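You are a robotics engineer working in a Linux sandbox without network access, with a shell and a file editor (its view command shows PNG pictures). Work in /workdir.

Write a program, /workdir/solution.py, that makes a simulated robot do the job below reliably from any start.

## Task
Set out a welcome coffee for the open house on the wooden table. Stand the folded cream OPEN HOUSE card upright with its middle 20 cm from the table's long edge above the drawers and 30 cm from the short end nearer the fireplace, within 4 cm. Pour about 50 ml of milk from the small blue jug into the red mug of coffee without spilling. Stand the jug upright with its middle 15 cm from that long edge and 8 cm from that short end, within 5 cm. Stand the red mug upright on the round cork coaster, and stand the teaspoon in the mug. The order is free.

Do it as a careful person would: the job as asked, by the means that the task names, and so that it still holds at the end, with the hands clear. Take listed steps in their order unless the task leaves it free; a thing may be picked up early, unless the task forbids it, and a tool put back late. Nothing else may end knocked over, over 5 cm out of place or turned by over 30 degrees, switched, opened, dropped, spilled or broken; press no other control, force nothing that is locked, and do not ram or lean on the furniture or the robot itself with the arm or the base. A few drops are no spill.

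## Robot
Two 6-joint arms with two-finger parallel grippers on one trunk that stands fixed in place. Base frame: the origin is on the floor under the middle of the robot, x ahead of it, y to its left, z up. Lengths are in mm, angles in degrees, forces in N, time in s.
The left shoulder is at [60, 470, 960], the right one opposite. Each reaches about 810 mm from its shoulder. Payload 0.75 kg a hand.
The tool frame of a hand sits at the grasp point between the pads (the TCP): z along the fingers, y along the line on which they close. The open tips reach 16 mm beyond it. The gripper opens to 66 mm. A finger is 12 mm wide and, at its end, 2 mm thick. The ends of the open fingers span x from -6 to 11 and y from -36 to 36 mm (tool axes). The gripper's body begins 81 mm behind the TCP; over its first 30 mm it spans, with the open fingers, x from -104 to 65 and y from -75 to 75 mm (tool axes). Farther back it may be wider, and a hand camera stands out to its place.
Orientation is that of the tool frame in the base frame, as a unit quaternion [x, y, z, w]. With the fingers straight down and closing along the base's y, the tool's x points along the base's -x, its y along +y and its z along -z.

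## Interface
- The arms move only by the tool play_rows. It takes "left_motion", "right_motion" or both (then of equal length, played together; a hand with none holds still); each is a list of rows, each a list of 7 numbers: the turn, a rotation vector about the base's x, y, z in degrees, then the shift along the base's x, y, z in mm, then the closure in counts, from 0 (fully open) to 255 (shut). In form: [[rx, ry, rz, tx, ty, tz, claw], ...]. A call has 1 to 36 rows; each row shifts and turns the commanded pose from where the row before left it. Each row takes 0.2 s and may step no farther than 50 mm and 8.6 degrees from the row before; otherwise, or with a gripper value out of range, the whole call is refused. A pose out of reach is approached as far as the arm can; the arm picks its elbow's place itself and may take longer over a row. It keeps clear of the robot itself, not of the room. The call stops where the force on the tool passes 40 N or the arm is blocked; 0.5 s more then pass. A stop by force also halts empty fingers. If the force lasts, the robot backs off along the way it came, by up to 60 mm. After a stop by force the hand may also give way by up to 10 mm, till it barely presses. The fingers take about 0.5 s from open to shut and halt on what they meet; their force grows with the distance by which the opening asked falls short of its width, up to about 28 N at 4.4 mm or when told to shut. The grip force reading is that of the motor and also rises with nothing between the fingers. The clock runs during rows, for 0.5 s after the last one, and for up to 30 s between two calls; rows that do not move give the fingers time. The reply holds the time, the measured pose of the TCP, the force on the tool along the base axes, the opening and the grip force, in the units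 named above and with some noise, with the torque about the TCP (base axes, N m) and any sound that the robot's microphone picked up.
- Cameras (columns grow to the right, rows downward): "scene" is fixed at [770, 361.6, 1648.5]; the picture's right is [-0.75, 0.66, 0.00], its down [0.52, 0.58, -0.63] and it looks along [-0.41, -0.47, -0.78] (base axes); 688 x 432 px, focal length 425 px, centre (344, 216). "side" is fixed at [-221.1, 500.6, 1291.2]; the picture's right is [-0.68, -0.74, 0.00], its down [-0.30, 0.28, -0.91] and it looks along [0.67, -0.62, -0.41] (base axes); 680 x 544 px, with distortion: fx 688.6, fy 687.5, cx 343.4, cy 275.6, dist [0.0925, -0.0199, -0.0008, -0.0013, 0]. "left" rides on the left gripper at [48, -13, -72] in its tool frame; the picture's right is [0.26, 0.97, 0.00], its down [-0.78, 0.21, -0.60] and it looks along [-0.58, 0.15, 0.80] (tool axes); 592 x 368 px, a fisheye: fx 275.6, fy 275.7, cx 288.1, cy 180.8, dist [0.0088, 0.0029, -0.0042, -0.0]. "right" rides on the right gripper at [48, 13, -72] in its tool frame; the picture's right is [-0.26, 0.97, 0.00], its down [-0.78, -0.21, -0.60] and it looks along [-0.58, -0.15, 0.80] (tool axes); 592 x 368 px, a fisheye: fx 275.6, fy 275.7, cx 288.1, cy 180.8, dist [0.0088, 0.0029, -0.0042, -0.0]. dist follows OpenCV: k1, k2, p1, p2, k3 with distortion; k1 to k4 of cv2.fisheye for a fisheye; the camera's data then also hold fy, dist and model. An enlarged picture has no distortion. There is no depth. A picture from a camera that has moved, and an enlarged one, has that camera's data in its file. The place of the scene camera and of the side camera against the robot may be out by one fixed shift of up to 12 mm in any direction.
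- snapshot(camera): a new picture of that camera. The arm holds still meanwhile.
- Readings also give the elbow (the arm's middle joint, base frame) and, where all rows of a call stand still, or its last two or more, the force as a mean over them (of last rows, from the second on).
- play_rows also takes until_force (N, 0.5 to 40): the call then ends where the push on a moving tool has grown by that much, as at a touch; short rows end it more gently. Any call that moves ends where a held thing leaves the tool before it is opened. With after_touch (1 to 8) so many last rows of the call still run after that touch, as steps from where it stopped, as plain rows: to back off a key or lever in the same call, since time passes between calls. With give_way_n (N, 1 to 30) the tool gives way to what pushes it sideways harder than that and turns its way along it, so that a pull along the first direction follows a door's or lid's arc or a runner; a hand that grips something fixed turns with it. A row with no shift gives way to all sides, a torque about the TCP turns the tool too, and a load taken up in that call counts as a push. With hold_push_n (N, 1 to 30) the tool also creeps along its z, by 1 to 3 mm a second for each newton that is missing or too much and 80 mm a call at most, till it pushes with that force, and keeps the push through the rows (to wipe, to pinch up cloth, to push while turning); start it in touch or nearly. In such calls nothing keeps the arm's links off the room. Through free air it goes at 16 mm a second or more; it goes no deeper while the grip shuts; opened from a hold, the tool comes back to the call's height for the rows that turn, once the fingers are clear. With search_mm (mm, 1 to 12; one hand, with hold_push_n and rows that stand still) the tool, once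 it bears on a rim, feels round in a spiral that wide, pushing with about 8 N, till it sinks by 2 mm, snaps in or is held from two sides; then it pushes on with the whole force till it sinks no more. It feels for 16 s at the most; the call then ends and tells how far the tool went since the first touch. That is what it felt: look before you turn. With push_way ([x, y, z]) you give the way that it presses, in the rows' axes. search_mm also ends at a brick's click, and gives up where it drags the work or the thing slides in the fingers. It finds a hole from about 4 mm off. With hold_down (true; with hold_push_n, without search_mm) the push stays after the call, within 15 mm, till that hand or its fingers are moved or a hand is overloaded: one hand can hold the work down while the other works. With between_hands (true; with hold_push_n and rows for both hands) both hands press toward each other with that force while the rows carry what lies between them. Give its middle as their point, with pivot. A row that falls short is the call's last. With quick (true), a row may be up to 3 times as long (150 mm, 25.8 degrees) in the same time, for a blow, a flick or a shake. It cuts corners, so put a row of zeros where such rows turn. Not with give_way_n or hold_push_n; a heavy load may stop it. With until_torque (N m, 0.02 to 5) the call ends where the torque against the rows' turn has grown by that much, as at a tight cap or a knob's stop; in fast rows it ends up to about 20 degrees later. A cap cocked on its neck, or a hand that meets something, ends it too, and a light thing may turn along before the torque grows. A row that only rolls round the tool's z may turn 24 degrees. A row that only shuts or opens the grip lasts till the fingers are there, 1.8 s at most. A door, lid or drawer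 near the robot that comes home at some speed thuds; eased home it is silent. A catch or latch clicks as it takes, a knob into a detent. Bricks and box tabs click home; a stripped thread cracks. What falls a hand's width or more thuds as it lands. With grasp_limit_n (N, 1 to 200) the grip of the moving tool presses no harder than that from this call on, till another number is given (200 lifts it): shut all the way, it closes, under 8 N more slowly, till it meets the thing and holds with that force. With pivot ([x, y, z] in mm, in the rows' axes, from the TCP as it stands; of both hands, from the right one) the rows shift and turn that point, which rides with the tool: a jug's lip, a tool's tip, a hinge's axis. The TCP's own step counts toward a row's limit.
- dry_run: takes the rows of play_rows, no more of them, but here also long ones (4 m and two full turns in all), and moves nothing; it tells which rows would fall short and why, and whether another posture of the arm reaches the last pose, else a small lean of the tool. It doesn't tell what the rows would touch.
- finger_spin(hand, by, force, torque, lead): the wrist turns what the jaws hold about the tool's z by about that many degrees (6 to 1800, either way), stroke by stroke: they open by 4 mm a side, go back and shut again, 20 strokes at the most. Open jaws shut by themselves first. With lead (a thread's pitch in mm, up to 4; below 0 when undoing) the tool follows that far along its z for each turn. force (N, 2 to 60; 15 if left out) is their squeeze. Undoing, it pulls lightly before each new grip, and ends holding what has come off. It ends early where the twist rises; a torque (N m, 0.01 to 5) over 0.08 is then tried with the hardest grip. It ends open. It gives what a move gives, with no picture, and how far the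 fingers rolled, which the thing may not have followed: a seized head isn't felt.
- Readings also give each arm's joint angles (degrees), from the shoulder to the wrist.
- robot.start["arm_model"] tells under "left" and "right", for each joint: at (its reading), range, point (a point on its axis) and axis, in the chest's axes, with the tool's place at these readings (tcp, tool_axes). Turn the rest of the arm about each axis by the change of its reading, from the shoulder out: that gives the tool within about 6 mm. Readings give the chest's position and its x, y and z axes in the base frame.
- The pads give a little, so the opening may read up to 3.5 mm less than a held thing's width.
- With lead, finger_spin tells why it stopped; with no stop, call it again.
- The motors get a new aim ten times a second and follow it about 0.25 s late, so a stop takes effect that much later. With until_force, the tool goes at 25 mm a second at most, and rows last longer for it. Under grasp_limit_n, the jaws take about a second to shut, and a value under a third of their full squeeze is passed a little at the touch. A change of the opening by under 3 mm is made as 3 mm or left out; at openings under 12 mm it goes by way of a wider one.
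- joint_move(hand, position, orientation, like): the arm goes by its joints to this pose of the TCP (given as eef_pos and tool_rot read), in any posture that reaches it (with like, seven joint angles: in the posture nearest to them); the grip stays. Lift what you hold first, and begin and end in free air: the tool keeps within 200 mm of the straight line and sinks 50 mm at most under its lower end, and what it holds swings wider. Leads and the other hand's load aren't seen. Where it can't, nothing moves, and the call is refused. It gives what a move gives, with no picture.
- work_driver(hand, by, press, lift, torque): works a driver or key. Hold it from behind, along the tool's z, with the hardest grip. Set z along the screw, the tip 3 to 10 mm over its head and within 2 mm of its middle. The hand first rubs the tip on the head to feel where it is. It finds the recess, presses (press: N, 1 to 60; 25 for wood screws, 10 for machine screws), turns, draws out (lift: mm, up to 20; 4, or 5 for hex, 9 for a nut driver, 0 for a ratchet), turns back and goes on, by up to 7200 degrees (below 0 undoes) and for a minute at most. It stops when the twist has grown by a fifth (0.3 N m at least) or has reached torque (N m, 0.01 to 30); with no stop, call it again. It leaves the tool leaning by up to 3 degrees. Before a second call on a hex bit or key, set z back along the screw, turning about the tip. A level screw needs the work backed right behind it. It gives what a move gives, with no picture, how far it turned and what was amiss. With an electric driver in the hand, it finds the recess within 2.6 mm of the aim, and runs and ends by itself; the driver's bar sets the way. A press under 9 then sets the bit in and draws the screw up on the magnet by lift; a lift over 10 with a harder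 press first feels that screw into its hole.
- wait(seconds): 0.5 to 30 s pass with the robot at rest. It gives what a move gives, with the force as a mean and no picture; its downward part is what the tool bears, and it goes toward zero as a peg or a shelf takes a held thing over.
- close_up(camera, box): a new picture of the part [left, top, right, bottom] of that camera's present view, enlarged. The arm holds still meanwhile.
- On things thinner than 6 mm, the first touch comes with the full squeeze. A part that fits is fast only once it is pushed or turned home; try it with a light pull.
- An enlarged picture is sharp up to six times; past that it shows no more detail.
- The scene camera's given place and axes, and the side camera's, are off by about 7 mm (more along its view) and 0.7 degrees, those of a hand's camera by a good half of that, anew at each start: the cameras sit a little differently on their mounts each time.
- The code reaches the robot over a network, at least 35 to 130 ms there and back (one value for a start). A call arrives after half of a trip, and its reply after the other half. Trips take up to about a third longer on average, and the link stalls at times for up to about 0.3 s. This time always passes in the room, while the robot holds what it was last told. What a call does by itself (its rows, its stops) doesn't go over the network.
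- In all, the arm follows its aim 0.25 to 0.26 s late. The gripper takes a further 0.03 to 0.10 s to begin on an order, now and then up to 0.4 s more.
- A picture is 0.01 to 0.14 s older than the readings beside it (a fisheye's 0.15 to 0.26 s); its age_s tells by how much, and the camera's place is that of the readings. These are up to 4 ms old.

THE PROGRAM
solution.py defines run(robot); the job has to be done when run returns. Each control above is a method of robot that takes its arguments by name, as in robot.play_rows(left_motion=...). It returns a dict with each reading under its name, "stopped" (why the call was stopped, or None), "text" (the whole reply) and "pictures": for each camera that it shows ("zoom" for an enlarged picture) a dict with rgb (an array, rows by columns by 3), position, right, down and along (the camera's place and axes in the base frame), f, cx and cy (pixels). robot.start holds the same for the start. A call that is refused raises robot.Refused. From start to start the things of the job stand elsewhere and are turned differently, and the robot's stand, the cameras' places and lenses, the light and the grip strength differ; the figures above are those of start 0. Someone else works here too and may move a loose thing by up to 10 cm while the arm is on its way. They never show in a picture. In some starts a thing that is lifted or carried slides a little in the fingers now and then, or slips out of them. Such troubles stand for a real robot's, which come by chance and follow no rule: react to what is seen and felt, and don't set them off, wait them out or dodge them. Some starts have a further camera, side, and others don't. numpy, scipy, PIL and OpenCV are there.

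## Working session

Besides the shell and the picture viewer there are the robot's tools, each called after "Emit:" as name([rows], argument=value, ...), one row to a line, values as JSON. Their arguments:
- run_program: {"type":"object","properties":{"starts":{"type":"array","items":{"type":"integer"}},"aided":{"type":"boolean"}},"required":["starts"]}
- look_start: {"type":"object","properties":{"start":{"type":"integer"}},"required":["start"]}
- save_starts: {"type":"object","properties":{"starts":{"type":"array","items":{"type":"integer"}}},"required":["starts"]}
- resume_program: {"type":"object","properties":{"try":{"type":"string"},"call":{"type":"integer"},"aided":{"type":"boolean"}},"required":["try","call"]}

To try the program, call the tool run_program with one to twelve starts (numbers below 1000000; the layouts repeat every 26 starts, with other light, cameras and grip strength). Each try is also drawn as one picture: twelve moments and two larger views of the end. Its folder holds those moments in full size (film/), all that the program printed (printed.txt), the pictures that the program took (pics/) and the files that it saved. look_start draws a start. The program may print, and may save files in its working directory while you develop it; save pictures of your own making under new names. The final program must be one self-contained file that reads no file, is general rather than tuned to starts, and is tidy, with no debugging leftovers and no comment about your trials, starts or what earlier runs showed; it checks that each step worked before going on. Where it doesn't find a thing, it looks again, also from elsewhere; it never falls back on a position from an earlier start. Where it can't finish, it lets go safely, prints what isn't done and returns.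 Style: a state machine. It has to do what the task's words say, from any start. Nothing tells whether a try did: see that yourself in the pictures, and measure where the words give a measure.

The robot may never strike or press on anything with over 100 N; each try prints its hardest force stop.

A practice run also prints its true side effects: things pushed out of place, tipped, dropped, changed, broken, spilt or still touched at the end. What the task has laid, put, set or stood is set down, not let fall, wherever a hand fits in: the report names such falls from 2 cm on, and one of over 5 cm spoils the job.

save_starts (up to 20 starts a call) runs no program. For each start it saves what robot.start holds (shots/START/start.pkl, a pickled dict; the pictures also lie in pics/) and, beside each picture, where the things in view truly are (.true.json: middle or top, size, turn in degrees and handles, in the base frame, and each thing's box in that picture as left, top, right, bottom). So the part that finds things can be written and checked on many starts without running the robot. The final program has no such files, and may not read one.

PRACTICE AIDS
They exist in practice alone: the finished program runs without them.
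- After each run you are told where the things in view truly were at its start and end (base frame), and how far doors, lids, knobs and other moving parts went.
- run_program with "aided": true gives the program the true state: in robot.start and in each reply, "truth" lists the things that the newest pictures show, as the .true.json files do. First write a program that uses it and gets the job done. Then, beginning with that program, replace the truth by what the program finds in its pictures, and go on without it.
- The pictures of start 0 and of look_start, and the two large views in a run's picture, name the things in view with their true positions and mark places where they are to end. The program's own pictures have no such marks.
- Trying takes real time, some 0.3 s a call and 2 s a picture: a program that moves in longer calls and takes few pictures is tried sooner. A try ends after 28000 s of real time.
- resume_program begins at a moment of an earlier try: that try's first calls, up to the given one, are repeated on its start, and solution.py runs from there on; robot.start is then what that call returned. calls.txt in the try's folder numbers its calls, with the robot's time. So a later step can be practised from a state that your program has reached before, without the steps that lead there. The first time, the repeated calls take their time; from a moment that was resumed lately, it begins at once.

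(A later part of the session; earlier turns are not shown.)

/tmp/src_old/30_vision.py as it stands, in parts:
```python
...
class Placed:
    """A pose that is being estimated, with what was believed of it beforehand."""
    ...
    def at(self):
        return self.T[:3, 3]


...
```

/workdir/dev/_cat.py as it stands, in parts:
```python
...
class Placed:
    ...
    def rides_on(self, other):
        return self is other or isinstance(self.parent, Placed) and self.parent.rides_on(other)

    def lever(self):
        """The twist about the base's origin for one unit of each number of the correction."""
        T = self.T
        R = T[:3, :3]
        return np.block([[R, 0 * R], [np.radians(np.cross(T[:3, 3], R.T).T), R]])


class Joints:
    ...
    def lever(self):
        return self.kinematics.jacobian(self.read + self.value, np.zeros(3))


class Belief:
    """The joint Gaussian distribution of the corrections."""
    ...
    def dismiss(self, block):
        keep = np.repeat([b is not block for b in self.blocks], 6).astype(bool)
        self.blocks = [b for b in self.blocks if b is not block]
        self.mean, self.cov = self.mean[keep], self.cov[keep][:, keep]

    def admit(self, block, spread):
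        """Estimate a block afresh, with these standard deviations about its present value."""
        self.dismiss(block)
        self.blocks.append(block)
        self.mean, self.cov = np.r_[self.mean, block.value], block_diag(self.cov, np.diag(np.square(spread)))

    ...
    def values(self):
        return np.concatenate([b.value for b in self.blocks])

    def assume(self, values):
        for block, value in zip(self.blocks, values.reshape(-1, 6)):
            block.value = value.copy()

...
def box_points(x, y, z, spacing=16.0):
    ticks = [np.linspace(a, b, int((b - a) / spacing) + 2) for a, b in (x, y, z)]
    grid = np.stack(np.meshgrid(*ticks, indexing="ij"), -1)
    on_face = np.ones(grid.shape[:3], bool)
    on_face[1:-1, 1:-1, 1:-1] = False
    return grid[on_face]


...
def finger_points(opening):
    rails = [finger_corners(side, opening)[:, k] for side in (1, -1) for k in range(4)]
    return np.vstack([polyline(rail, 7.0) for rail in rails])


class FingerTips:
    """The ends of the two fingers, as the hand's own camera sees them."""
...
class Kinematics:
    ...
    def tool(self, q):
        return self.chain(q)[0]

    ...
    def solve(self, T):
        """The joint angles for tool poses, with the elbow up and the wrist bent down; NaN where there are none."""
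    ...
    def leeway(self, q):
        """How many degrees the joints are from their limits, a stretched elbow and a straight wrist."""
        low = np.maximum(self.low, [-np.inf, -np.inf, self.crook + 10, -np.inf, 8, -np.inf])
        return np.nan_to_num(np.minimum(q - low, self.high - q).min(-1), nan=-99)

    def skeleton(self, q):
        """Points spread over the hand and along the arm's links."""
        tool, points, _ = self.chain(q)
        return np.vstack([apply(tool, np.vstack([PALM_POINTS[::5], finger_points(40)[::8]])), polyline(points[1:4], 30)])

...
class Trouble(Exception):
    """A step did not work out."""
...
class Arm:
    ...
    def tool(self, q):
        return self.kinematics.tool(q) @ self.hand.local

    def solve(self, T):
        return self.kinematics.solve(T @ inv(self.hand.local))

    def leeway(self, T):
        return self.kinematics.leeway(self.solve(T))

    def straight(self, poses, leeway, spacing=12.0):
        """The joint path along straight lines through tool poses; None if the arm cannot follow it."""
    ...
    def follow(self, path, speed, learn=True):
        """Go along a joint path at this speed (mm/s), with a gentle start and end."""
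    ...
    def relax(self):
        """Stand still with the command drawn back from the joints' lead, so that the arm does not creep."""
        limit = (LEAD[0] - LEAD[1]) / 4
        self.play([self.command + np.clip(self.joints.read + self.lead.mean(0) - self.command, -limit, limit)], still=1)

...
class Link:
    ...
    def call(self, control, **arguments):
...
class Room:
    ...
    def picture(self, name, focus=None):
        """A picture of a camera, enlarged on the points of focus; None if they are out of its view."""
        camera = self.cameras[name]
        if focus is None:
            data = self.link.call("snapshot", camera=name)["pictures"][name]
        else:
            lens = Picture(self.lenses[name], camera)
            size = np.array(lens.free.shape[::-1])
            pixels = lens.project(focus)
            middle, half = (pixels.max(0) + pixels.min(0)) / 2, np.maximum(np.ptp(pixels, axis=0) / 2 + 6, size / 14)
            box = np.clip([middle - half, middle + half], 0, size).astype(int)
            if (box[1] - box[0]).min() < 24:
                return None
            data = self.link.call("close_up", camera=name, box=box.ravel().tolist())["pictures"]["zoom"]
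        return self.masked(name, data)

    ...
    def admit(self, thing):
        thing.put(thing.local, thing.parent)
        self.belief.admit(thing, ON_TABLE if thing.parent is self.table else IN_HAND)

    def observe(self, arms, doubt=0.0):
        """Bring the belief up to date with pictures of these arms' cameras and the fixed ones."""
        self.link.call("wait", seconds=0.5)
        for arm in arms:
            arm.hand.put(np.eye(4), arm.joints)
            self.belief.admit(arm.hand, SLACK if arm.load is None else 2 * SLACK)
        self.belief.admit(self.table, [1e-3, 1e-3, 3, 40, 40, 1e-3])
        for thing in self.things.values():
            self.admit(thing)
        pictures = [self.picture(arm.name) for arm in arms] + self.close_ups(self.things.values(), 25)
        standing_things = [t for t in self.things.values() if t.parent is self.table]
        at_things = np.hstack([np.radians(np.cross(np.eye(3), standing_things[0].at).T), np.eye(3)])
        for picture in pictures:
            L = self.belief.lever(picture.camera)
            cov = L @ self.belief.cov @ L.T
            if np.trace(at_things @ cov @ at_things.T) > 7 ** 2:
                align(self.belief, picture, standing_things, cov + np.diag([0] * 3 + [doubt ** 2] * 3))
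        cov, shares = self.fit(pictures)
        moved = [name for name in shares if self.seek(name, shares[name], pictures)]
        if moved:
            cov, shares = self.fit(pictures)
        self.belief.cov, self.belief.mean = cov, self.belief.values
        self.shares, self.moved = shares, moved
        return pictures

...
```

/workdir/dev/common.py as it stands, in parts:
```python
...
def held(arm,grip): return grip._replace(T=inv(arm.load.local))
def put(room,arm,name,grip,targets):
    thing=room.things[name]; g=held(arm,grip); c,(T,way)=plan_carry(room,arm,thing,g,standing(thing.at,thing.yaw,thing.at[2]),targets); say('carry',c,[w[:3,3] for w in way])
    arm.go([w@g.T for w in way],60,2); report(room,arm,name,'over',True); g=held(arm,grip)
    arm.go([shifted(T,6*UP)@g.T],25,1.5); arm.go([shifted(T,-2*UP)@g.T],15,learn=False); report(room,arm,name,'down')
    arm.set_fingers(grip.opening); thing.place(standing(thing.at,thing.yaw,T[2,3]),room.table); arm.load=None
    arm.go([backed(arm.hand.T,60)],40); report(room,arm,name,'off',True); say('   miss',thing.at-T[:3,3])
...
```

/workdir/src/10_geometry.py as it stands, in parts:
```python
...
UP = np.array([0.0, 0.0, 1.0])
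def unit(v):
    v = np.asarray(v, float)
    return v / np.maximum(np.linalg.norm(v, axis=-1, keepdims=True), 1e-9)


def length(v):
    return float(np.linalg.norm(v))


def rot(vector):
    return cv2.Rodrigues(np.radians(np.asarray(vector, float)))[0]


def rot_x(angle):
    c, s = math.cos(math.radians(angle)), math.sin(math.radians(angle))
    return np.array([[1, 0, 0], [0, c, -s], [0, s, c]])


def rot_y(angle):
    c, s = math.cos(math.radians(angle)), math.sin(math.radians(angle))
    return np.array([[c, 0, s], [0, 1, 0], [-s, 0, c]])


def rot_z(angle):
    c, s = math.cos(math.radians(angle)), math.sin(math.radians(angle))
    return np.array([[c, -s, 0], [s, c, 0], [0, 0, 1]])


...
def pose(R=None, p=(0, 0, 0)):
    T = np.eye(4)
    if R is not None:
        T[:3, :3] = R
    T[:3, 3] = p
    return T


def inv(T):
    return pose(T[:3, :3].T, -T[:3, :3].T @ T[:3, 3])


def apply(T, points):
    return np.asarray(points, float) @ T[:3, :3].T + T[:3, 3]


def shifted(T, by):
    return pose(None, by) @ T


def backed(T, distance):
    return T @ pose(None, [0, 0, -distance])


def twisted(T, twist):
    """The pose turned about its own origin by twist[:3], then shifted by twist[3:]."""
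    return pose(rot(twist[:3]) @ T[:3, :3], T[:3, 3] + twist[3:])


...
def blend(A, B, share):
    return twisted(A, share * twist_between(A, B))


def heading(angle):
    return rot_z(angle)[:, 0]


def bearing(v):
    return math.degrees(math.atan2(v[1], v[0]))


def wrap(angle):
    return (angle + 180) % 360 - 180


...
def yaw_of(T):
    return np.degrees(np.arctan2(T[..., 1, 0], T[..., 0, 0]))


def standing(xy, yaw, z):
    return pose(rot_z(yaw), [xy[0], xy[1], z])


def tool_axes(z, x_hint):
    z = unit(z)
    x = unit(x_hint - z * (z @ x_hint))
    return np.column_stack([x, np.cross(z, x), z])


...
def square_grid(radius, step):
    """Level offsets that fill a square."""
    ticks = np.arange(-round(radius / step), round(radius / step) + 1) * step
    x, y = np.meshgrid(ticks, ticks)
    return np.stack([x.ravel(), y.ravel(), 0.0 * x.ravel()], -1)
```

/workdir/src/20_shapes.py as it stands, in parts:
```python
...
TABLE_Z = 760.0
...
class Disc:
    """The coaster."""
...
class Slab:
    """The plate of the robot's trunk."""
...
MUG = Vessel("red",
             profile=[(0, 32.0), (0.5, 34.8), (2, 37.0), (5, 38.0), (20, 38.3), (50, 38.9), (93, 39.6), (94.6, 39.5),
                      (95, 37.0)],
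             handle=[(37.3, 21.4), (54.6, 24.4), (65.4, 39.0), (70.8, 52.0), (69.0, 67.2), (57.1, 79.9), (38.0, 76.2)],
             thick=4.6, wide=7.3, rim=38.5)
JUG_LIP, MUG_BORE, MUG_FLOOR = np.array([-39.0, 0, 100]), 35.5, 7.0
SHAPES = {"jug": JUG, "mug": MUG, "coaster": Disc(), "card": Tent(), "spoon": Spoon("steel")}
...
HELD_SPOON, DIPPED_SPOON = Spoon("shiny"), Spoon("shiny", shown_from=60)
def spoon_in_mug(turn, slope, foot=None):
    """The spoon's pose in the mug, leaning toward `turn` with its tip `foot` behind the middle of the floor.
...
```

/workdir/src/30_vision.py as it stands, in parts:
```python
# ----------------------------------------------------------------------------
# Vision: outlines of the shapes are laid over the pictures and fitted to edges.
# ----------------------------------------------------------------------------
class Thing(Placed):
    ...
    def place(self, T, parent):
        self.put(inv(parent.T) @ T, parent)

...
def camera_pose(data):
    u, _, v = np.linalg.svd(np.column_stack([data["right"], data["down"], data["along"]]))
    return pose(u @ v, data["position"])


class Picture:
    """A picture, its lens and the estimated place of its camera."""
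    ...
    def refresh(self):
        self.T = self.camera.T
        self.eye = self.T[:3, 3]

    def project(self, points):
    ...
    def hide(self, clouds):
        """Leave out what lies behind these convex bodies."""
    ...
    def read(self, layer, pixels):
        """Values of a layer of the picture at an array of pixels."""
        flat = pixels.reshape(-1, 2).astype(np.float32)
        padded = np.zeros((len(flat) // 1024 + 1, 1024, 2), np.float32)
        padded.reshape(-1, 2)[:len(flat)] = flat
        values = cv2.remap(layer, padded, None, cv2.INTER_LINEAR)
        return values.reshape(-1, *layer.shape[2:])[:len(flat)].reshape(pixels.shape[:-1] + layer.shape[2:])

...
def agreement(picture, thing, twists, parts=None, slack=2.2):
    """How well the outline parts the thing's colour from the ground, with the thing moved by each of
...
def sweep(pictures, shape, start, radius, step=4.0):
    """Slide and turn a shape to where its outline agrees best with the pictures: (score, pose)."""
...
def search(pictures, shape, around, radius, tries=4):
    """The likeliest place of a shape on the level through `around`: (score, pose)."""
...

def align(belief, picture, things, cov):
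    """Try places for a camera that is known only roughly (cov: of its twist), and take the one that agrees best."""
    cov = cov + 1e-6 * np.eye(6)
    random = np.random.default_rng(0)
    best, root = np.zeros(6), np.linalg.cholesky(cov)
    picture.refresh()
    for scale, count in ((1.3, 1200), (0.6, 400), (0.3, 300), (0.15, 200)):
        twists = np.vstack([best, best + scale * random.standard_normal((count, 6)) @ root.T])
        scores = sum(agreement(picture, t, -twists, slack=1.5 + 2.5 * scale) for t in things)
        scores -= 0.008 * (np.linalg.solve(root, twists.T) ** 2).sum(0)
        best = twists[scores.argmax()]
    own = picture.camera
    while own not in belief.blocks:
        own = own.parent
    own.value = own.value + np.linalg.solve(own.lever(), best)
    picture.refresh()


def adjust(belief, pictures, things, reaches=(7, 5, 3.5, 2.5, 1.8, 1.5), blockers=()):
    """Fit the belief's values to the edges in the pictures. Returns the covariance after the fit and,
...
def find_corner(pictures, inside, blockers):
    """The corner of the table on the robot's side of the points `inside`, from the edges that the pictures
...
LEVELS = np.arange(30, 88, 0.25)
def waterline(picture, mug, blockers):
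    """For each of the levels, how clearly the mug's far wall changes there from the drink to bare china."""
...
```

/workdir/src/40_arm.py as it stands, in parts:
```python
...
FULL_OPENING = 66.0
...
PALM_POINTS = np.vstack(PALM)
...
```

```bash
cd /workdir; cat > src/50_room.py <<'E'
# ----------------------------------------------------------------------------
# The room: where things are, kept up to date from all cameras.
# ----------------------------------------------------------------------------

# Standard deviations of corrections: three turns, then three shifts.
ON_TABLE = [0.05, 0.05, 10, 6, 6, 0.1]
IN_HAND = [3, 3, 3, 3, 3, 3]
HAND_SLACK = np.array([0.3, 0.3, 0.3, 1.2, 1.2, 1.2])


def verdict(shares):
    """Whether a thing's outline met its edges in the pictures; None if it was hardly in view."""
    met, seen = shares.sum(0).T
    return bool((met > 0.5 * seen - 0.12).all()) if seen.max() > 0.25 else None


class Room:
    """The things, the table's corner and the true places of cameras and hands."""

    def __init__(self, link):
        self.link, self.arms, self.belief = link, link.arms, Belief()
        self.table, self.slab = Placed(np.eye(4)), Thing(Slab(), np.eye(4))
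        self.things, self.missing, self.sighted = {}, set(SHAPES), set()
        self.corner = self.free_area = None
        self.cameras = {arm.name: arm.camera for arm in self.arms}
        self.lenses = link.robot.start["pictures"]
        self.fixed = [name for name in ("scene", "side") if name in self.lenses]
        for name in self.fixed:
            self.cameras[name] = Placed(camera_pose(self.lenses[name]))
            self.belief.admit(self.cameras[name], [0.6, 0.6, 0.6, 8, 8, 9])
        for arm in self.arms:
            self.belief.admit(arm.joints, [0.8, 1, 1, 2.5, 2.5, 2.5])
            self.belief.admit(arm.camera, [0.3, 0.3, 0.3, 3.5, 3.5, 3.5])

    @property
    def middle(self):
        """A point amid the things, or in front of the robot while none is known."""
        return np.median([t.at for t in self.things.values()] or [[450, 0, TABLE_Z]], axis=0)

    def riding_on(self, carrier):
        return [t for t in self.things.values() if t.rides_on(carrier)]

    def spot(self, inward, along):
        """The point of the table that is so far from its long edge and from its short end."""
        return apply(self.corner, [inward, -along, 0])

    def measures(self, points):
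        return apply(inv(self.corner), points)[..., :2] * [1, -1]

    def is_over_free_area(self, point):
        return ((self.measures(point) > 30) & (self.measures(point) < self.free_area + 30)).all()

    def layout(self):
        return {name: (t.parent, t.local) for name, t in self.things.items()}

    def changed_since(self, layout, by):
        """Whether a part of any thing has moved by so much against what carries it."""
        for name, thing in self.things.items():
            parent, before = layout.get(name, (None, None))
            if parent is not thing.parent:
                return True
            moves = apply(thing.local, thing.shape.cloud) - apply(before, thing.shape.cloud)
            if thing.shape is not DIPPED_SPOON and np.linalg.norm(moves, axis=1).max() > by:
                return True
        return False

    def stand(self, name, T):
        """Believe a thing to stand upright under a pose: on the coaster if it is the mug and over it."""
        coaster = self.things.get("coaster")
        raised = name == "mug" and coaster and length((T[:2, 3] - coaster.at[:2])) < 0.8 * Disc.radius
        thing = self.things.setdefault(name, Thing(SHAPES[name], T))
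        thing.shape = SHAPES[name]
        thing.place(standing(T[:2, 3], yaw_of(T), TABLE_Z + (Disc.height if raised else 0)), self.table)

    def dip(self, turn, slope):
        """Believe the spoon to lean in the mug."""
        spoon = self.things["spoon"]
        self.belief.dismiss(spoon)
        spoon.shape = DIPPED_SPOON
        spoon.put(spoon_in_mug(turn, slope), self.things["mug"])

    def forget(self, name):
        self.missing.discard(name)
        if name in self.things:
            self.belief.dismiss(self.things.pop(name))

    def picture(self, name, focus=None):
        """A picture of a camera, enlarged on the points of focus; None if they are out of its view."""
        if focus is None:
            return self.masked(name, self.link.call("snapshot", camera=name)["pictures"][name])
        lens = Picture(self.lenses[name], self.cameras[name])
        size = np.array(lens.free.shape[::-1])
        pixels = lens.project(focus)
        middle, half = (pixels.max(0) + pixels.min(0)) / 2, np.maximum(np.ptp(pixels, axis=0) / 2 + 6, size / 14)
        box = np.clip([middle - half, middle + half], 0, size).astype(int)
        if (box[1] - box[0]).min() < 24:
            return None
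        return self.masked(name, self.link.call("close_up", camera=name, box=box.ravel().tolist())["pictures"]["zoom"])

    def masked(self, name, data):
        picture = Picture(data, self.cameras[name])
        for arm in self.arms:
            bodies = arm.kinematics.bodies(arm.hand.T, arm.q, arm.opening)
            picture.hide(bodies[:2] if arm.name == name else bodies)
        return picture

    def close_ups(self, things, margin):
        corners = box_points(*[(-margin, margin)] * 2, (0, 1), 999)
        focus = np.vstack([t.cloud[::3, None] + corners for t in things]).reshape(-1, 3)
        return [p for p in (self.picture(name, focus) for name in self.fixed) if p]

    def calibrate_mount(self, arm, pictures):
        """Find where the hand's camera sits from where it sees the finger tips; False if it does not see them."""
        tips = Thing(FingerTips(arm.opening), np.eye(4), arm.hand)
        for picture in pictures:
            picture.free[3:-3, 3:-3] = 1
            picture.refresh()
        across = square_grid(11, 1.0) @ arm.camera.T[:3, :3].T
        tried = np.hstack([0 * across, across])
        best = tried[sum(agreement(p, tips, tried, slack=1.0) for p in pictures).argmax()]
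        arm.camera.value = arm.camera.value - np.r_[0, 0, 0, best[3:] @ arm.camera.T[:3, :3]]
        cov, shares = adjust(self.belief, pictures, [tips], (2.5, 2, 1.5, 1, 1))
        if shares[0][..., 0].max(0).min() < 0.5:
            self.belief.assume(self.belief.mean)
            return False
        self.belief.cov, self.belief.mean = cov, self.belief.values
        return True

    def search_table(self, pictures):
        """Give each missing thing its likeliest place anywhere on the table in front of the robot."""
        for name in sorted(self.missing):
            _, T = search(pictures, SHAPES[name], np.array([450, 0, TABLE_Z]), 500, tries=6)
            if T is not None:
                self.stand(name, T)

    def fix_corner(self, pictures, goals):
        """Find the table's corner, and take the strip that the things and their goals span as free of clutter."""
        places = np.array([t.at for t in self.things.values()])
        score, corner = find_corner(pictures, places, self.blockers())
        if score < 0.5:
            return False
        self.corner = corner
        self.belief.dismiss(self.table)
        self.free_area = np.maximum(np.max(goals, axis=0), [0, self.measures(places)[:, 1].max()])
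        return True

    def blockers(self):
        return [t for t in self.things.values() if t.shape.height > 30] + [self.slab]

    def fit(self, pictures):
        """Fit everything to the pictures; returns the covariance and a verdict by thing."""
        things = {name: t for name, t in self.things.items() if t.shape is not DIPPED_SPOON}
        for thing in things.values():
            thing.put(thing.local, thing.parent)
            self.belief.admit(thing, ON_TABLE if thing.parent is self.table else IN_HAND)
        cov, shares = adjust(self.belief, pictures, list(things.values()), blockers=self.blockers())
        return cov, dict(zip(things, map(verdict, shares)))

    def observe(self, arms, doubt=0.0):
        """Bring the belief up to date with pictures of these arms' cameras and the fixed ones."""
        for arm in arms:
            arm.relax()
            arm.hand.put(np.eye(4), arm.joints)
            self.belief.admit(arm.hand, HAND_SLACK * (1 if arm.load is None else 2))
        if self.corner is None:
            self.belief.admit(self.table, [1e-3, 1e-3, 3, 40, 40, 1e-3])
        near = [self.picture(arm.name) for arm in arms]
        if not self.things:
            return near
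        pictures = near + self.close_ups(self.things.values(), 25)
        self.align_cameras(pictures, doubt)
        before = self.layout()
        cov, verdicts = self.fit(pictures)
        doubted = [name for name in verdicts if verdicts[name] is False]
        if any([self.seek(name, pictures) for name in doubted]):
            pictures = near + self.close_ups(self.things.values(), 25)
            cov, verdicts = self.fit(pictures)
        self.belief.cov, self.belief.mean = cov, self.belief.values
        self.sighted = {name for name in verdicts if verdicts[name]}
        self.missing -= self.sighted
        for name in set(doubted) - self.sighted:
            parent, local = before[name]
            self.things[name].put(local, parent)
            if parent is self.table:
                self.missing.add(name)
        self.seek_spoon_in_mug(pictures)
        return pictures

    def align_cameras(self, pictures, doubt):
        """Bring the cameras that are known too roughly for a fit near to their places."""
        things = [t for t in self.things.values() if t.parent is self.table]
        at_things = np.hstack([np.radians(np.cross(np.eye(3), self.middle).T), np.eye(3)])
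        for picture in pictures:
            L = self.belief.lever(picture.camera)
            cov = L @ self.belief.cov @ L.T
            if np.trace(at_things @ cov @ at_things.T) > 7 ** 2:
                align(self.belief, picture, things, cov + np.diag([0] * 3 + [doubt ** 2] * 3))

    def seek(self, name, pictures):
        """Search for a thing that isn't seen where it was believed to be; True if there is a likelier place."""
        thing = self.things[name]
        if thing.parent is self.table:
            pictures = pictures + self.close_ups([thing], 130)
            found = [search(pictures, thing.shape, thing.at, 200), sweep(pictures, thing.shape, thing.T, 12)]
        else:
            found = [swing(pictures, thing)]
        score, T = max(found, key=lambda f: f[0])
        if score < sum(agreement(p, thing, np.zeros((1, 6)))[0] for p in pictures) + 0.03:
            return False
        if thing.parent is self.table:
            self.stand(name, T)
        else:
            thing.place(T, thing.parent)
        return True

    def seek_spoon_in_mug(self, pictures):
        """Find which way the spoon leans if it is in the mug, or might be."""
        mug, spoon = self.things.get("mug"), self.things.get("spoon")
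        if not (mug and spoon) or not (spoon.parent is mug or "spoon" in self.missing):
            return

        def score(leaning):
            trial = Thing(DIPPED_SPOON, spoon_in_mug(*leaning), mug)
            away = abs(wrap(leaning[0] - bearing(spoon.local[:3, 0]))) * (spoon.parent is mug)
            return sum(agreement(p, trial, np.zeros((1, 6)), slack=1.5)[0] for p in pictures) - away / 600

        turn, _ = max(itertools.product(range(0, 360, 4), (31, 22)), key=score)
        best = max(itertools.product(range(turn - 4, turn + 5, 2), range(16, 37, 3)), key=score)
        if score(best) > 0.3 * len(pictures):
            self.dip(*best)
            self.sighted.add("spoon")
            self.missing.discard("spoon")

    def level(self, arm, low, high):
        """The level of the drink in the mug between two bounds, as an arm's camera and the fixed ones see it."""
        mug = self.things["mug"]
        focus = mug.at + box_points((-50, 50), (-50, 50), (60, 110), 999)
        pictures = [self.picture(name, focus) for name in (arm.name, *self.fixed)]
        scores = sum(waterline(p, mug, [self.things["jug"]]) for p in pictures if p) * (LEVELS > low) * (LEVELS < high)
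        if scores.max() < 0.2:
            raise Trouble("the level in the mug is not to be seen")
        weights = np.maximum(scores - 0.6 * scores.max(), 0) * (np.abs(LEVELS - LEVELS[scores.argmax()]) < 2)
        return weights @ LEVELS / weights.sum()


E
python - <<'E'
def sub(path, old, new, count=1):
    s=open(path).read(); assert old in s, (path, old[:60]); open(path,'w').write(s.replace(old,new,count))
sub('src/30_vision.py','''def align(belief''','''def swing(pictures, thing):
    """Turn and slide a held thing between the fingers to where it agrees best with the pictures: (score, pose)."""
    hand = thing.parent.T
    across = square_grid(8, 2.0)[:, [0, 2, 1]] @ hand[:3, :3].T
    tried, best = np.hstack([0 * across, across]), (-np.inf, None)
    for angle in range(-36, 37, 2):
        trial = Thing(thing.shape, hand @ pose(rot_y(angle)) @ thing.local)
        scores = sum(agreement(p, trial, tried) for p in pictures) - 0.006 * np.linalg.norm(across, axis=1) - 0.002 * abs(angle)
        if scores.max() > best[0]:
            best = scores.max(), twisted(trial.T, tried[scores.argmax()])
    return best


def align(belief''')
E
cat > src/60_plan.py <<'E'
# ----------------------------------------------------------------------------
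# Planning: clearances, ways through the air and places to look from.
# ----------------------------------------------------------------------------

HOVER, LIFT = 60.0, 20.0
# Distances that must be kept from other things, and that are ample.
MARGINS = (6, 22)


def shortfall(value, least, enough):
    """A cost that is zero for a value that is enough, and forbids one under the least."""
    return np.where(value < least, np.inf, (np.maximum(enough - value, 0) / (enough - least)) ** 2)


def cheapest(options, refine, limit):
    """The best (cost, result) that `refine` makes of (lower bound, option) pairs, of which it tries only a few."""
    best = np.inf, None
    for k, (bound, option) in enumerate(sorted(options, key=lambda o: o[0])):
        if bound >= best[0] - 0.03 or k >= (limit if best[1] else 5 * limit):
            break
        best = min(best, refine(option), key=lambda b: b[0])
    return best


def clearance(points, obstacles):
    """The least distance of the points from the things."""
    least = 99.0
    for thing in obstacles:
        local = apply(inv(thing.T), points)
        near = local[((local - thing.shape.middle) ** 2).sum(-1) < (thing.shape.extent + 70) ** 2]
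        if len(near):
            least = min(least, thing.shape.gap(near).min())
    return least


def hand_clearance(room, poses, opening, ignore=()):
    """The least distance of the hand in these poses from the things, the trunk and the table."""
    palm = np.vstack([apply(T, PALM_POINTS) for T in poses])
    points = np.vstack([palm] + [apply(T, finger_points(round(opening))) for T in poses])
    obstacles = [t for t in room.things.values() if t not in ignore] + [room.slab]
    return min(clearance(points, obstacles), palm[:, 2].min() - TABLE_Z - 10)


def swept(arm, path):
    """Points of the space that an arm takes up along a joint path."""
    return np.vstack([arm.kinematics.skeleton(q) for q in path])


def arm_clearance(arm, q, points):
    """About how far an arm in a posture is from the other one, which is given by points."""
    return cdist(arm.kinematics.skeleton(q), points).min() - 80


def path_clearance(room, arm, path, opening, load, hold, touching=()):
    """The least distance from anything else along a joint path. `load` are the things that ride along, and
    `hold` is the pose in the room against which the hand holds them."""
    hands = [arm.tool(q) for q in path]
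    gap = min(hand_clearance(room, hands, opening, load), arm_clearance(arm.other, arm.other.q, swept(arm, path[::2])))
    if load:
        cloud = apply(inv(hold), np.vstack([t.cloud for t in load]))
        others = [t for t in room.things.values() if t not in load and t not in touching] + [room.slab]
        gap = min(gap, clearance(np.vstack([apply(T, cloud) for T in hands]), others))
    return gap


def joint_line(a, b, spacing=3.0):
    return np.linspace(a, b, int(np.abs(b - a).max() / spacing) + 2)


def travel(room, arm, goal):
    """Take a hand that holds nothing that could spill through the air to a posture."""
    start, load = arm.q, room.riding_on(arm.hand)
    if np.isnan(goal).any():
        raise Trouble(f"the {arm.name} arm cannot reach its aim")
    lowest = np.vstack([finger_points(round(arm.opening))] + [apply(inv(arm.hand.T), t.cloud) for t in load])

    def room_on(path):
        height = min(apply(arm.tool(q), lowest)[:, 2].min() for q in path) - TABLE_Z
        return min(height, path_clearance(room, arm, path, arm.opening, load, arm.hand.T))

    ways = []
    enough = min(35, room_on([start]) - 2, room_on([goal]) - 2)
    for up, down in sorted(itertools.product((0, 8, 18, 30), repeat=2), key=sum):
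        corners = [start, start - [0, up, 0, 0, 0, 0], goal - [0, down, 0, 0, 0, 0], goal]
        path = np.vstack([joint_line(a, b) for a, b in zip(corners, corners[1:])])
        ways.append((room_on(path), path))
        if ways[-1][0] >= enough:
            break
    gap, path = max(ways, key=lambda way: way[0])
    if gap < min(3, enough):
        raise Trouble(f"the {arm.name} arm finds no free way")
    arm.follow(path, 200)


def rest_posture(room, arm):
    """A posture beside the table in which the arm hides least from the fixed cameras."""
    places = [t.at for t in room.things.values()] + [room.middle]
    spots = np.vstack([at + square_grid(60, 30) + 40 * UP for at in places])

    def hidden(q):
        cost = 0.002 * abs(q[0] + 10)
        for name, weight in zip(room.fixed, (1.0, 0.5)):
            lens = Picture(room.lenses[name], room.cameras[name])
            lens.hide(arm.kinematics.bodies(arm.tool(q), q, FULL_OPENING))
            cost += weight * (1 - lens.read(lens.free, lens.project(spots)).mean())
        return cost

    return min((np.array([waist, shoulder, elbow, 0, 180 - shoulder - elbow, 0.0])
                for waist in (-34, -10, 12) for shoulder, elbow in ((-10, 92), (-32, 112))), key=hidden)


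def viewpoints(arm, target, leeway):
    """Postures well over the table from which the hand's camera looks at a point, and the camera's places."""
    turns = np.array([pose(tool_axes(rot(tilt * heading(toward)) @ -UP, heading(roll))) for tilt, toward, roll
                      in itertools.product((5, 20, 35, 50), range(0, 360, 30), range(0, 360, 30))])
    hands = np.concatenate([shifted(turns @ pose(None, -distance * unit([-0.4, 0, 0.9]) - arm.camera.local[:3, 3]), target)
                            for distance in (290, 340, 400, 470, 550, 650)])
    lowest = (hands[:, 2, :3] @ np.vstack([PALM_POINTS, [0, 0, 16]]).T).min(1) + hands[:, 2, 3]
    postures = arm.solve(hands)
    good = (arm.kinematics.leeway(postures) > leeway) & (lowest > TABLE_Z + 180) & (np.abs(postures[:, 3]) < 60)
    return postures[good], (hands[good] @ arm.camera.local)[:, :3, 3]


def unlike_views(arm, target, count):
    """A few near viewpoints that differ as much as can be."""
    postures, eyes = viewpoints(arm, target, 20)
    if not len(postures):
        return []
    distances = np.linalg.norm(eyes - target, axis=1)
    postures = postures[distances < np.sort(distances)[:80].max() + 1]
    chosen = [arm.q]
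    while len(chosen) <= count:
        gaps = np.linalg.norm((postures[:, None] - chosen) * [2, 2, 2, 1.5, 1.5, 0.6], axis=-1)
        chosen.append(postures[gaps[:, 0].argmin() if len(chosen) == 1 else gaps[:, 1:].min(1).argmax()])
    return sorted(chosen[1:], key=lambda q: q[5])


def lookout(room, arm, busy, screens, shunned):
    """The posture from which an arm best sees the level in the mug past the points of `screens`, clear of the
    points `busy` that the other arm sweeps, and from another side than the bearings in `shunned`."""
    mug = room.things["mug"]
    postures, eyes = viewpoints(arm, mug.at + 80 * UP, 10)
    options = []
    for q, eye in zip(postures, eyes - mug.at):
        wall = np.array([MUG_BORE * heading(bearing(eye) + a) + 62 * UP for a in range(130, 231, 20)])
        sight = unit(eye - wall)
        mouth = wall + sight * (MUG.height - wall[:, 2:]) / sight[:, 2:]
        apart = screens - mug.at - wall[:, None]
        ahead = np.maximum((apart * sight[:, None]).sum(-1, keepdims=True), 0)
        free = np.linalg.norm(apart - ahead * sight[:, None], axis=-1).min(1) > 11
        seen = (free & (np.linalg.norm(mouth[:, :2], axis=1) < MUG_BORE - 3)).mean()
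        coarse = length(eye) / 400 / max(length(unit(eye)[:2]), 0.1)
        tried = sum(abs(wrap(bearing(eye) - side)) < 20 for side in shunned)
        options.append((0.3 * coarse + 2 * (1 - seen) + tried + abs(q[3]) / 300, q))

    def refine(option):
        cost, q = option
        return cost + shortfall(arm_clearance(arm, q, busy), 20, 45), [q]

    _, found = cheapest([(cost, (cost, q)) for cost, q in options], refine, len(options))
    return found[0] if found else arm.q


def reach_cost(arm, hands):
    return shortfall(arm.leeway(hands), 3, 20)


def access_cost(arm, hands):
    """What it costs in nearness to the arm's limits to take or leave a thing with the hand in these poses."""
    return np.max([reach_cost(arm, T) for T in (hands, backed(hands, HOVER), shifted(hands, LIFT * UP))], axis=0)


def approach_cost(room, hand, opening, ignore):
    return shortfall(hand_clearance(room, [backed(hand, d) for d in (0, 20, 40, HOVER)], opening, ignore), *MARGINS)


def sweep_cost(room, arm, thing, grip, poses, touching, margins=MARGINS):
    """What it costs in nearness to things and to the arm's limits to move a held thing through poses."""
    path = arm.straight([T @ grip.held for T in poses], leeway=1, spacing=20)
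    if path is None:
        return np.inf
    gap = path_clearance(room, arm, path, grip.opening, room.riding_on(thing), thing.T @ grip.held, touching)
    return shortfall(gap, *margins) + shortfall(arm.kinematics.leeway(path).min(), 1, 18)


def carry_way(room, arm, thing, grip, start, end):
    """The cheapest way for an upright thing, as low over the table as it can be: (cost, poses)."""
    aside = np.cross(unit((end - start)[:3, 3] * [1, 1, 0]), UP)
    options = []
    for height in (LIFT, 35, 75, 120):
        a, b = (shifted(T, UP * max(0, TABLE_Z + height - apply(T, thing.shape.cloud)[:, 2].min())) for T in (start, end))
        for detour in (0, 45, -45, 90, -90, 140, -140):
            middle = shifted(blend(a, b, 0.5), aside * detour)
            if detour == 0 or room.is_over_free_area(middle[:3, 3]):
                cost = (height - LIFT) / 30 + abs(detour) / 250
                options.append((cost, (cost, [a, middle, b] + [end] * int(b[2, 3] > end[2, 3] + 2))))

    def refine(option):
        cost, poses = option
        return cost + sweep_cost(room, arm, thing, grip, poses, [room.things.get("coaster")]), poses

    return cheapest(options, refine, len(options))


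class Aim:
    """What is to be done with a held thing: a choice of moves, each a row of its poses with a cost. It is let go
    after the move unless another aim follows. Without `level` it may take any way to the move's beginning."""

    def __init__(self, moves, costs, touching=(), margins=MARGINS, level=True, then=None):
        self.moves, self.costs = np.asarray(moves), np.asarray(costs, float)
        self.touching, self.margins, self.level, self.then = touching, margins, level, then

    def bounds(self, arm, held):
        """A lower bound on the cost of each move, for each of many poses of the hand on the thing."""
        hands = self.moves @ held[:, None, None]
        reach = reach_cost(arm, hands).max(-1)
        if self.then:
            return self.costs + reach + self.then.bounds(arm, held).min(1, keepdims=True)
        return self.costs + np.maximum(reach, reach_cost(arm, backed(hands[:, :, -1], HOVER)))

    def plan(self, room, arm, thing, grip, start, limit=8):
        """Choose a move and the way to it: (cost, (index of the move, way))."""
        costs = self.bounds(arm, grip.held[None])[0]
        if self.level:
            costs = costs + np.abs(wrap(yaw_of(self.moves[:, 0]) - yaw_of(start))) / 400

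        def refine(k):
            move = self.moves[k]
            cost, way = costs[k] + sweep_cost(room, arm, thing, grip, move, self.touching, self.margins), None
            if cost < np.inf and self.then:
                cost += self.then.plan(room, arm, thing, grip, move[0], 2)[0] - self.then.bounds(arm, grip.held[None]).min()
            elif cost < np.inf:
                cost += approach_cost(room, move[-1] @ grip.held, grip.opening, room.riding_on(thing))
            if cost < np.inf and self.level:
                extra, way = carry_way(room, arm, thing, grip, start, move[0])
                cost += extra
            return cost, (k, way)

        return cheapest(zip(costs, itertools.count()), refine, limit)


def plan_pick(room, thing, grips, aim, limit=8):
    """Choose an arm and a grip that also suit the aim: (cost, (arm, grip, index of the move, way))."""
    options = []
    for arm in room.arms:
        costs = access_cost(arm, thing.T @ np.array([grip.T for grip in grips]))
        for grip, cost in zip(grips, costs):
            if cost < np.inf:
                cost += grip.cost + approach_cost(room, thing.T @ grip.T, grip.opening, [thing])
            if cost < np.inf:
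                options.append((cost + aim.bounds(arm, grip.held[None]).min(), (cost, arm, grip)))

    def refine(option):
        cost, arm, grip = option
        extra, choice = aim.plan(room, arm, thing, grip, thing.T @ grip.T @ inv(grip.held), 3)
        return cost + extra, choice and (arm, grip, *choice)

    return cheapest(options, refine, limit)


E
cat > src/65_grips.py <<'E'
# ----------------------------------------------------------------------------
# Where the things are held, and the moves that are made with them.
# ----------------------------------------------------------------------------

# The hand's pose in the thing's frame as it closes and once it holds, the opening before the grasp,
# the range of openings that hold, the limit of the squeeze, and a cost.
Grip = collections.namedtuple("Grip", "T held opening widths force cost")


def pinch(point, slant, side, at=(3.2, 0, 16)):
    """The hand closing along y and leaning toward x, with the spot `at` of its fingers on a point."""
    R = tool_axes(rot_y(slant) @ -UP, np.array([side, 0.0, 0]))
    return pose(R, point - R @ at)


def rim_grips(radius, height, turns, slants):
    """One finger inside a vessel and one outside, at these bearings from its handle."""
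    grips = []
    for turn, slant, side in itertools.product(turns, slants, (1, -1)):
        T = pose(rot_z(turn + 90)) @ pinch([-0.18 * slant, -radius, height], slant, side)
        grips.append(Grip(T, T, 26, (2, 9), 200, abs(slant) / 80))
    return grips


def mug_grips(level):
    return rim_grips(37, max(74, level + 7), range(50, 311, 20), (0, 15, -15, 30, -30))


def jug_grips():
    return rim_grips(28.3, 74, (40, -40), (0, 10, -10, 20, -20))


def card_grips():
    """Gently, over the ridge. A hand that comes a little from the side tips the card into line with itself."""
    def hand(slant, roll, side):
        return pose(rot_x(roll), [0, 0, 37]) @ pinch([0, 0, -3], slant, side)

    return [Grip(hand(slant, roll, side), hand(slant, roll / 5, side), 40, (3, 30), 7, abs(slant) / 100 + abs(roll) / 25)
            for slant in (0, 15, -15, 28, -28, 40, -40, 50, -50) for roll in (0, 10, -10, 20, -20) for side in (1, -1)]


def spoon_grips():
    """Near the end of the handle, with the tips down on the table."""
    hands = [(pinch([98, 0, 0], slant, side, (8.1 if side > 0 else -1.7, 0, 16)), slant)
             for slant in (34, 28, 20, 10, 0) for side in (1, -1)]
    return [Grip(T, T, 26, (4, 13), 200, abs(slant - 30) / 40) for T, slant in hands]


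def setting(room, name, poses, costs, support=None):
    """The aim of standing a thing in one of the poses, which cost more the nearer they are to other things."""
    thing = room.things[name]
    others = [t for t in room.things.values() if t is not support and not t.rides_on(thing)]
    clouds = np.vstack([t.cloud for t in others] + [np.zeros((1, 3))])
    gaps = [min(clearance(trial.cloud, others), clearance(clouds, [trial])) for trial in (Thing(SHAPES[name], T) for T in poses)]
    moves = [[shifted(T, LIFT * UP), T] for T in poses]
    return Aim(moves, costs + shortfall(np.array(gaps), *MARGINS), touching=others, level=name != "spoon")


def dipping(room):
    """The aim of lowering the spoon through the middle of the mug's mouth, best leaning toward the mug's handle."""
    mug, moves, costs = room.things["mug"], [], []
    for turn, slope in itertools.product(range(0, 360, 10), (26, 16)):
        centred = mug.T @ spoon_in_mug(turn, slope, 0)
        moves.append([shifted(centred, 112 * UP), shifted(centred, 55 * UP), mug.T @ spoon_in_mug(turn, slope, 24)])
        costs.append(abs(wrap(turn)) / 200 + (26 - slope) / 20)
    return Aim(moves, costs, touching=[mug], level=False)


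SIDES, TILTS = np.arange(0, 360, 10), (0, 15, 30, 45, 60, 75, 88)


def tilted_jug(mug_at, side, tilt):
    """The jug's pose when it is tilted over a mug, coming from the bearing `side`."""
    R = rot_z(side) @ rot_y(-tilt)
    out = np.interp(tilt, (0, 15, 30, 60), (54, 35, 19, 17))
    above = np.interp(tilt, (0, 15, 30, 45, 60), (24, 32, 38, 20, 15))
    return pose(R, mug_at + out * heading(side) + (MUG.height + above) * UP - R @ JUG_LIP)


def beside_cost(turns):
    """What it costs to pour past something that stands out of the mug so many degrees from the jug's side."""
    return shortfall(np.abs(wrap(turns)), -1, 110) * 4


def pouring(mug_at, costs, then):
    """The aim of tilting the jug over the mug from one of the sides."""
    return Aim([[tilted_jug(mug_at, side, tilt) for tilt in TILTS] for side in SIDES], costs, margins=(3, 10), then=then)


E
```

```text
(no output)
```

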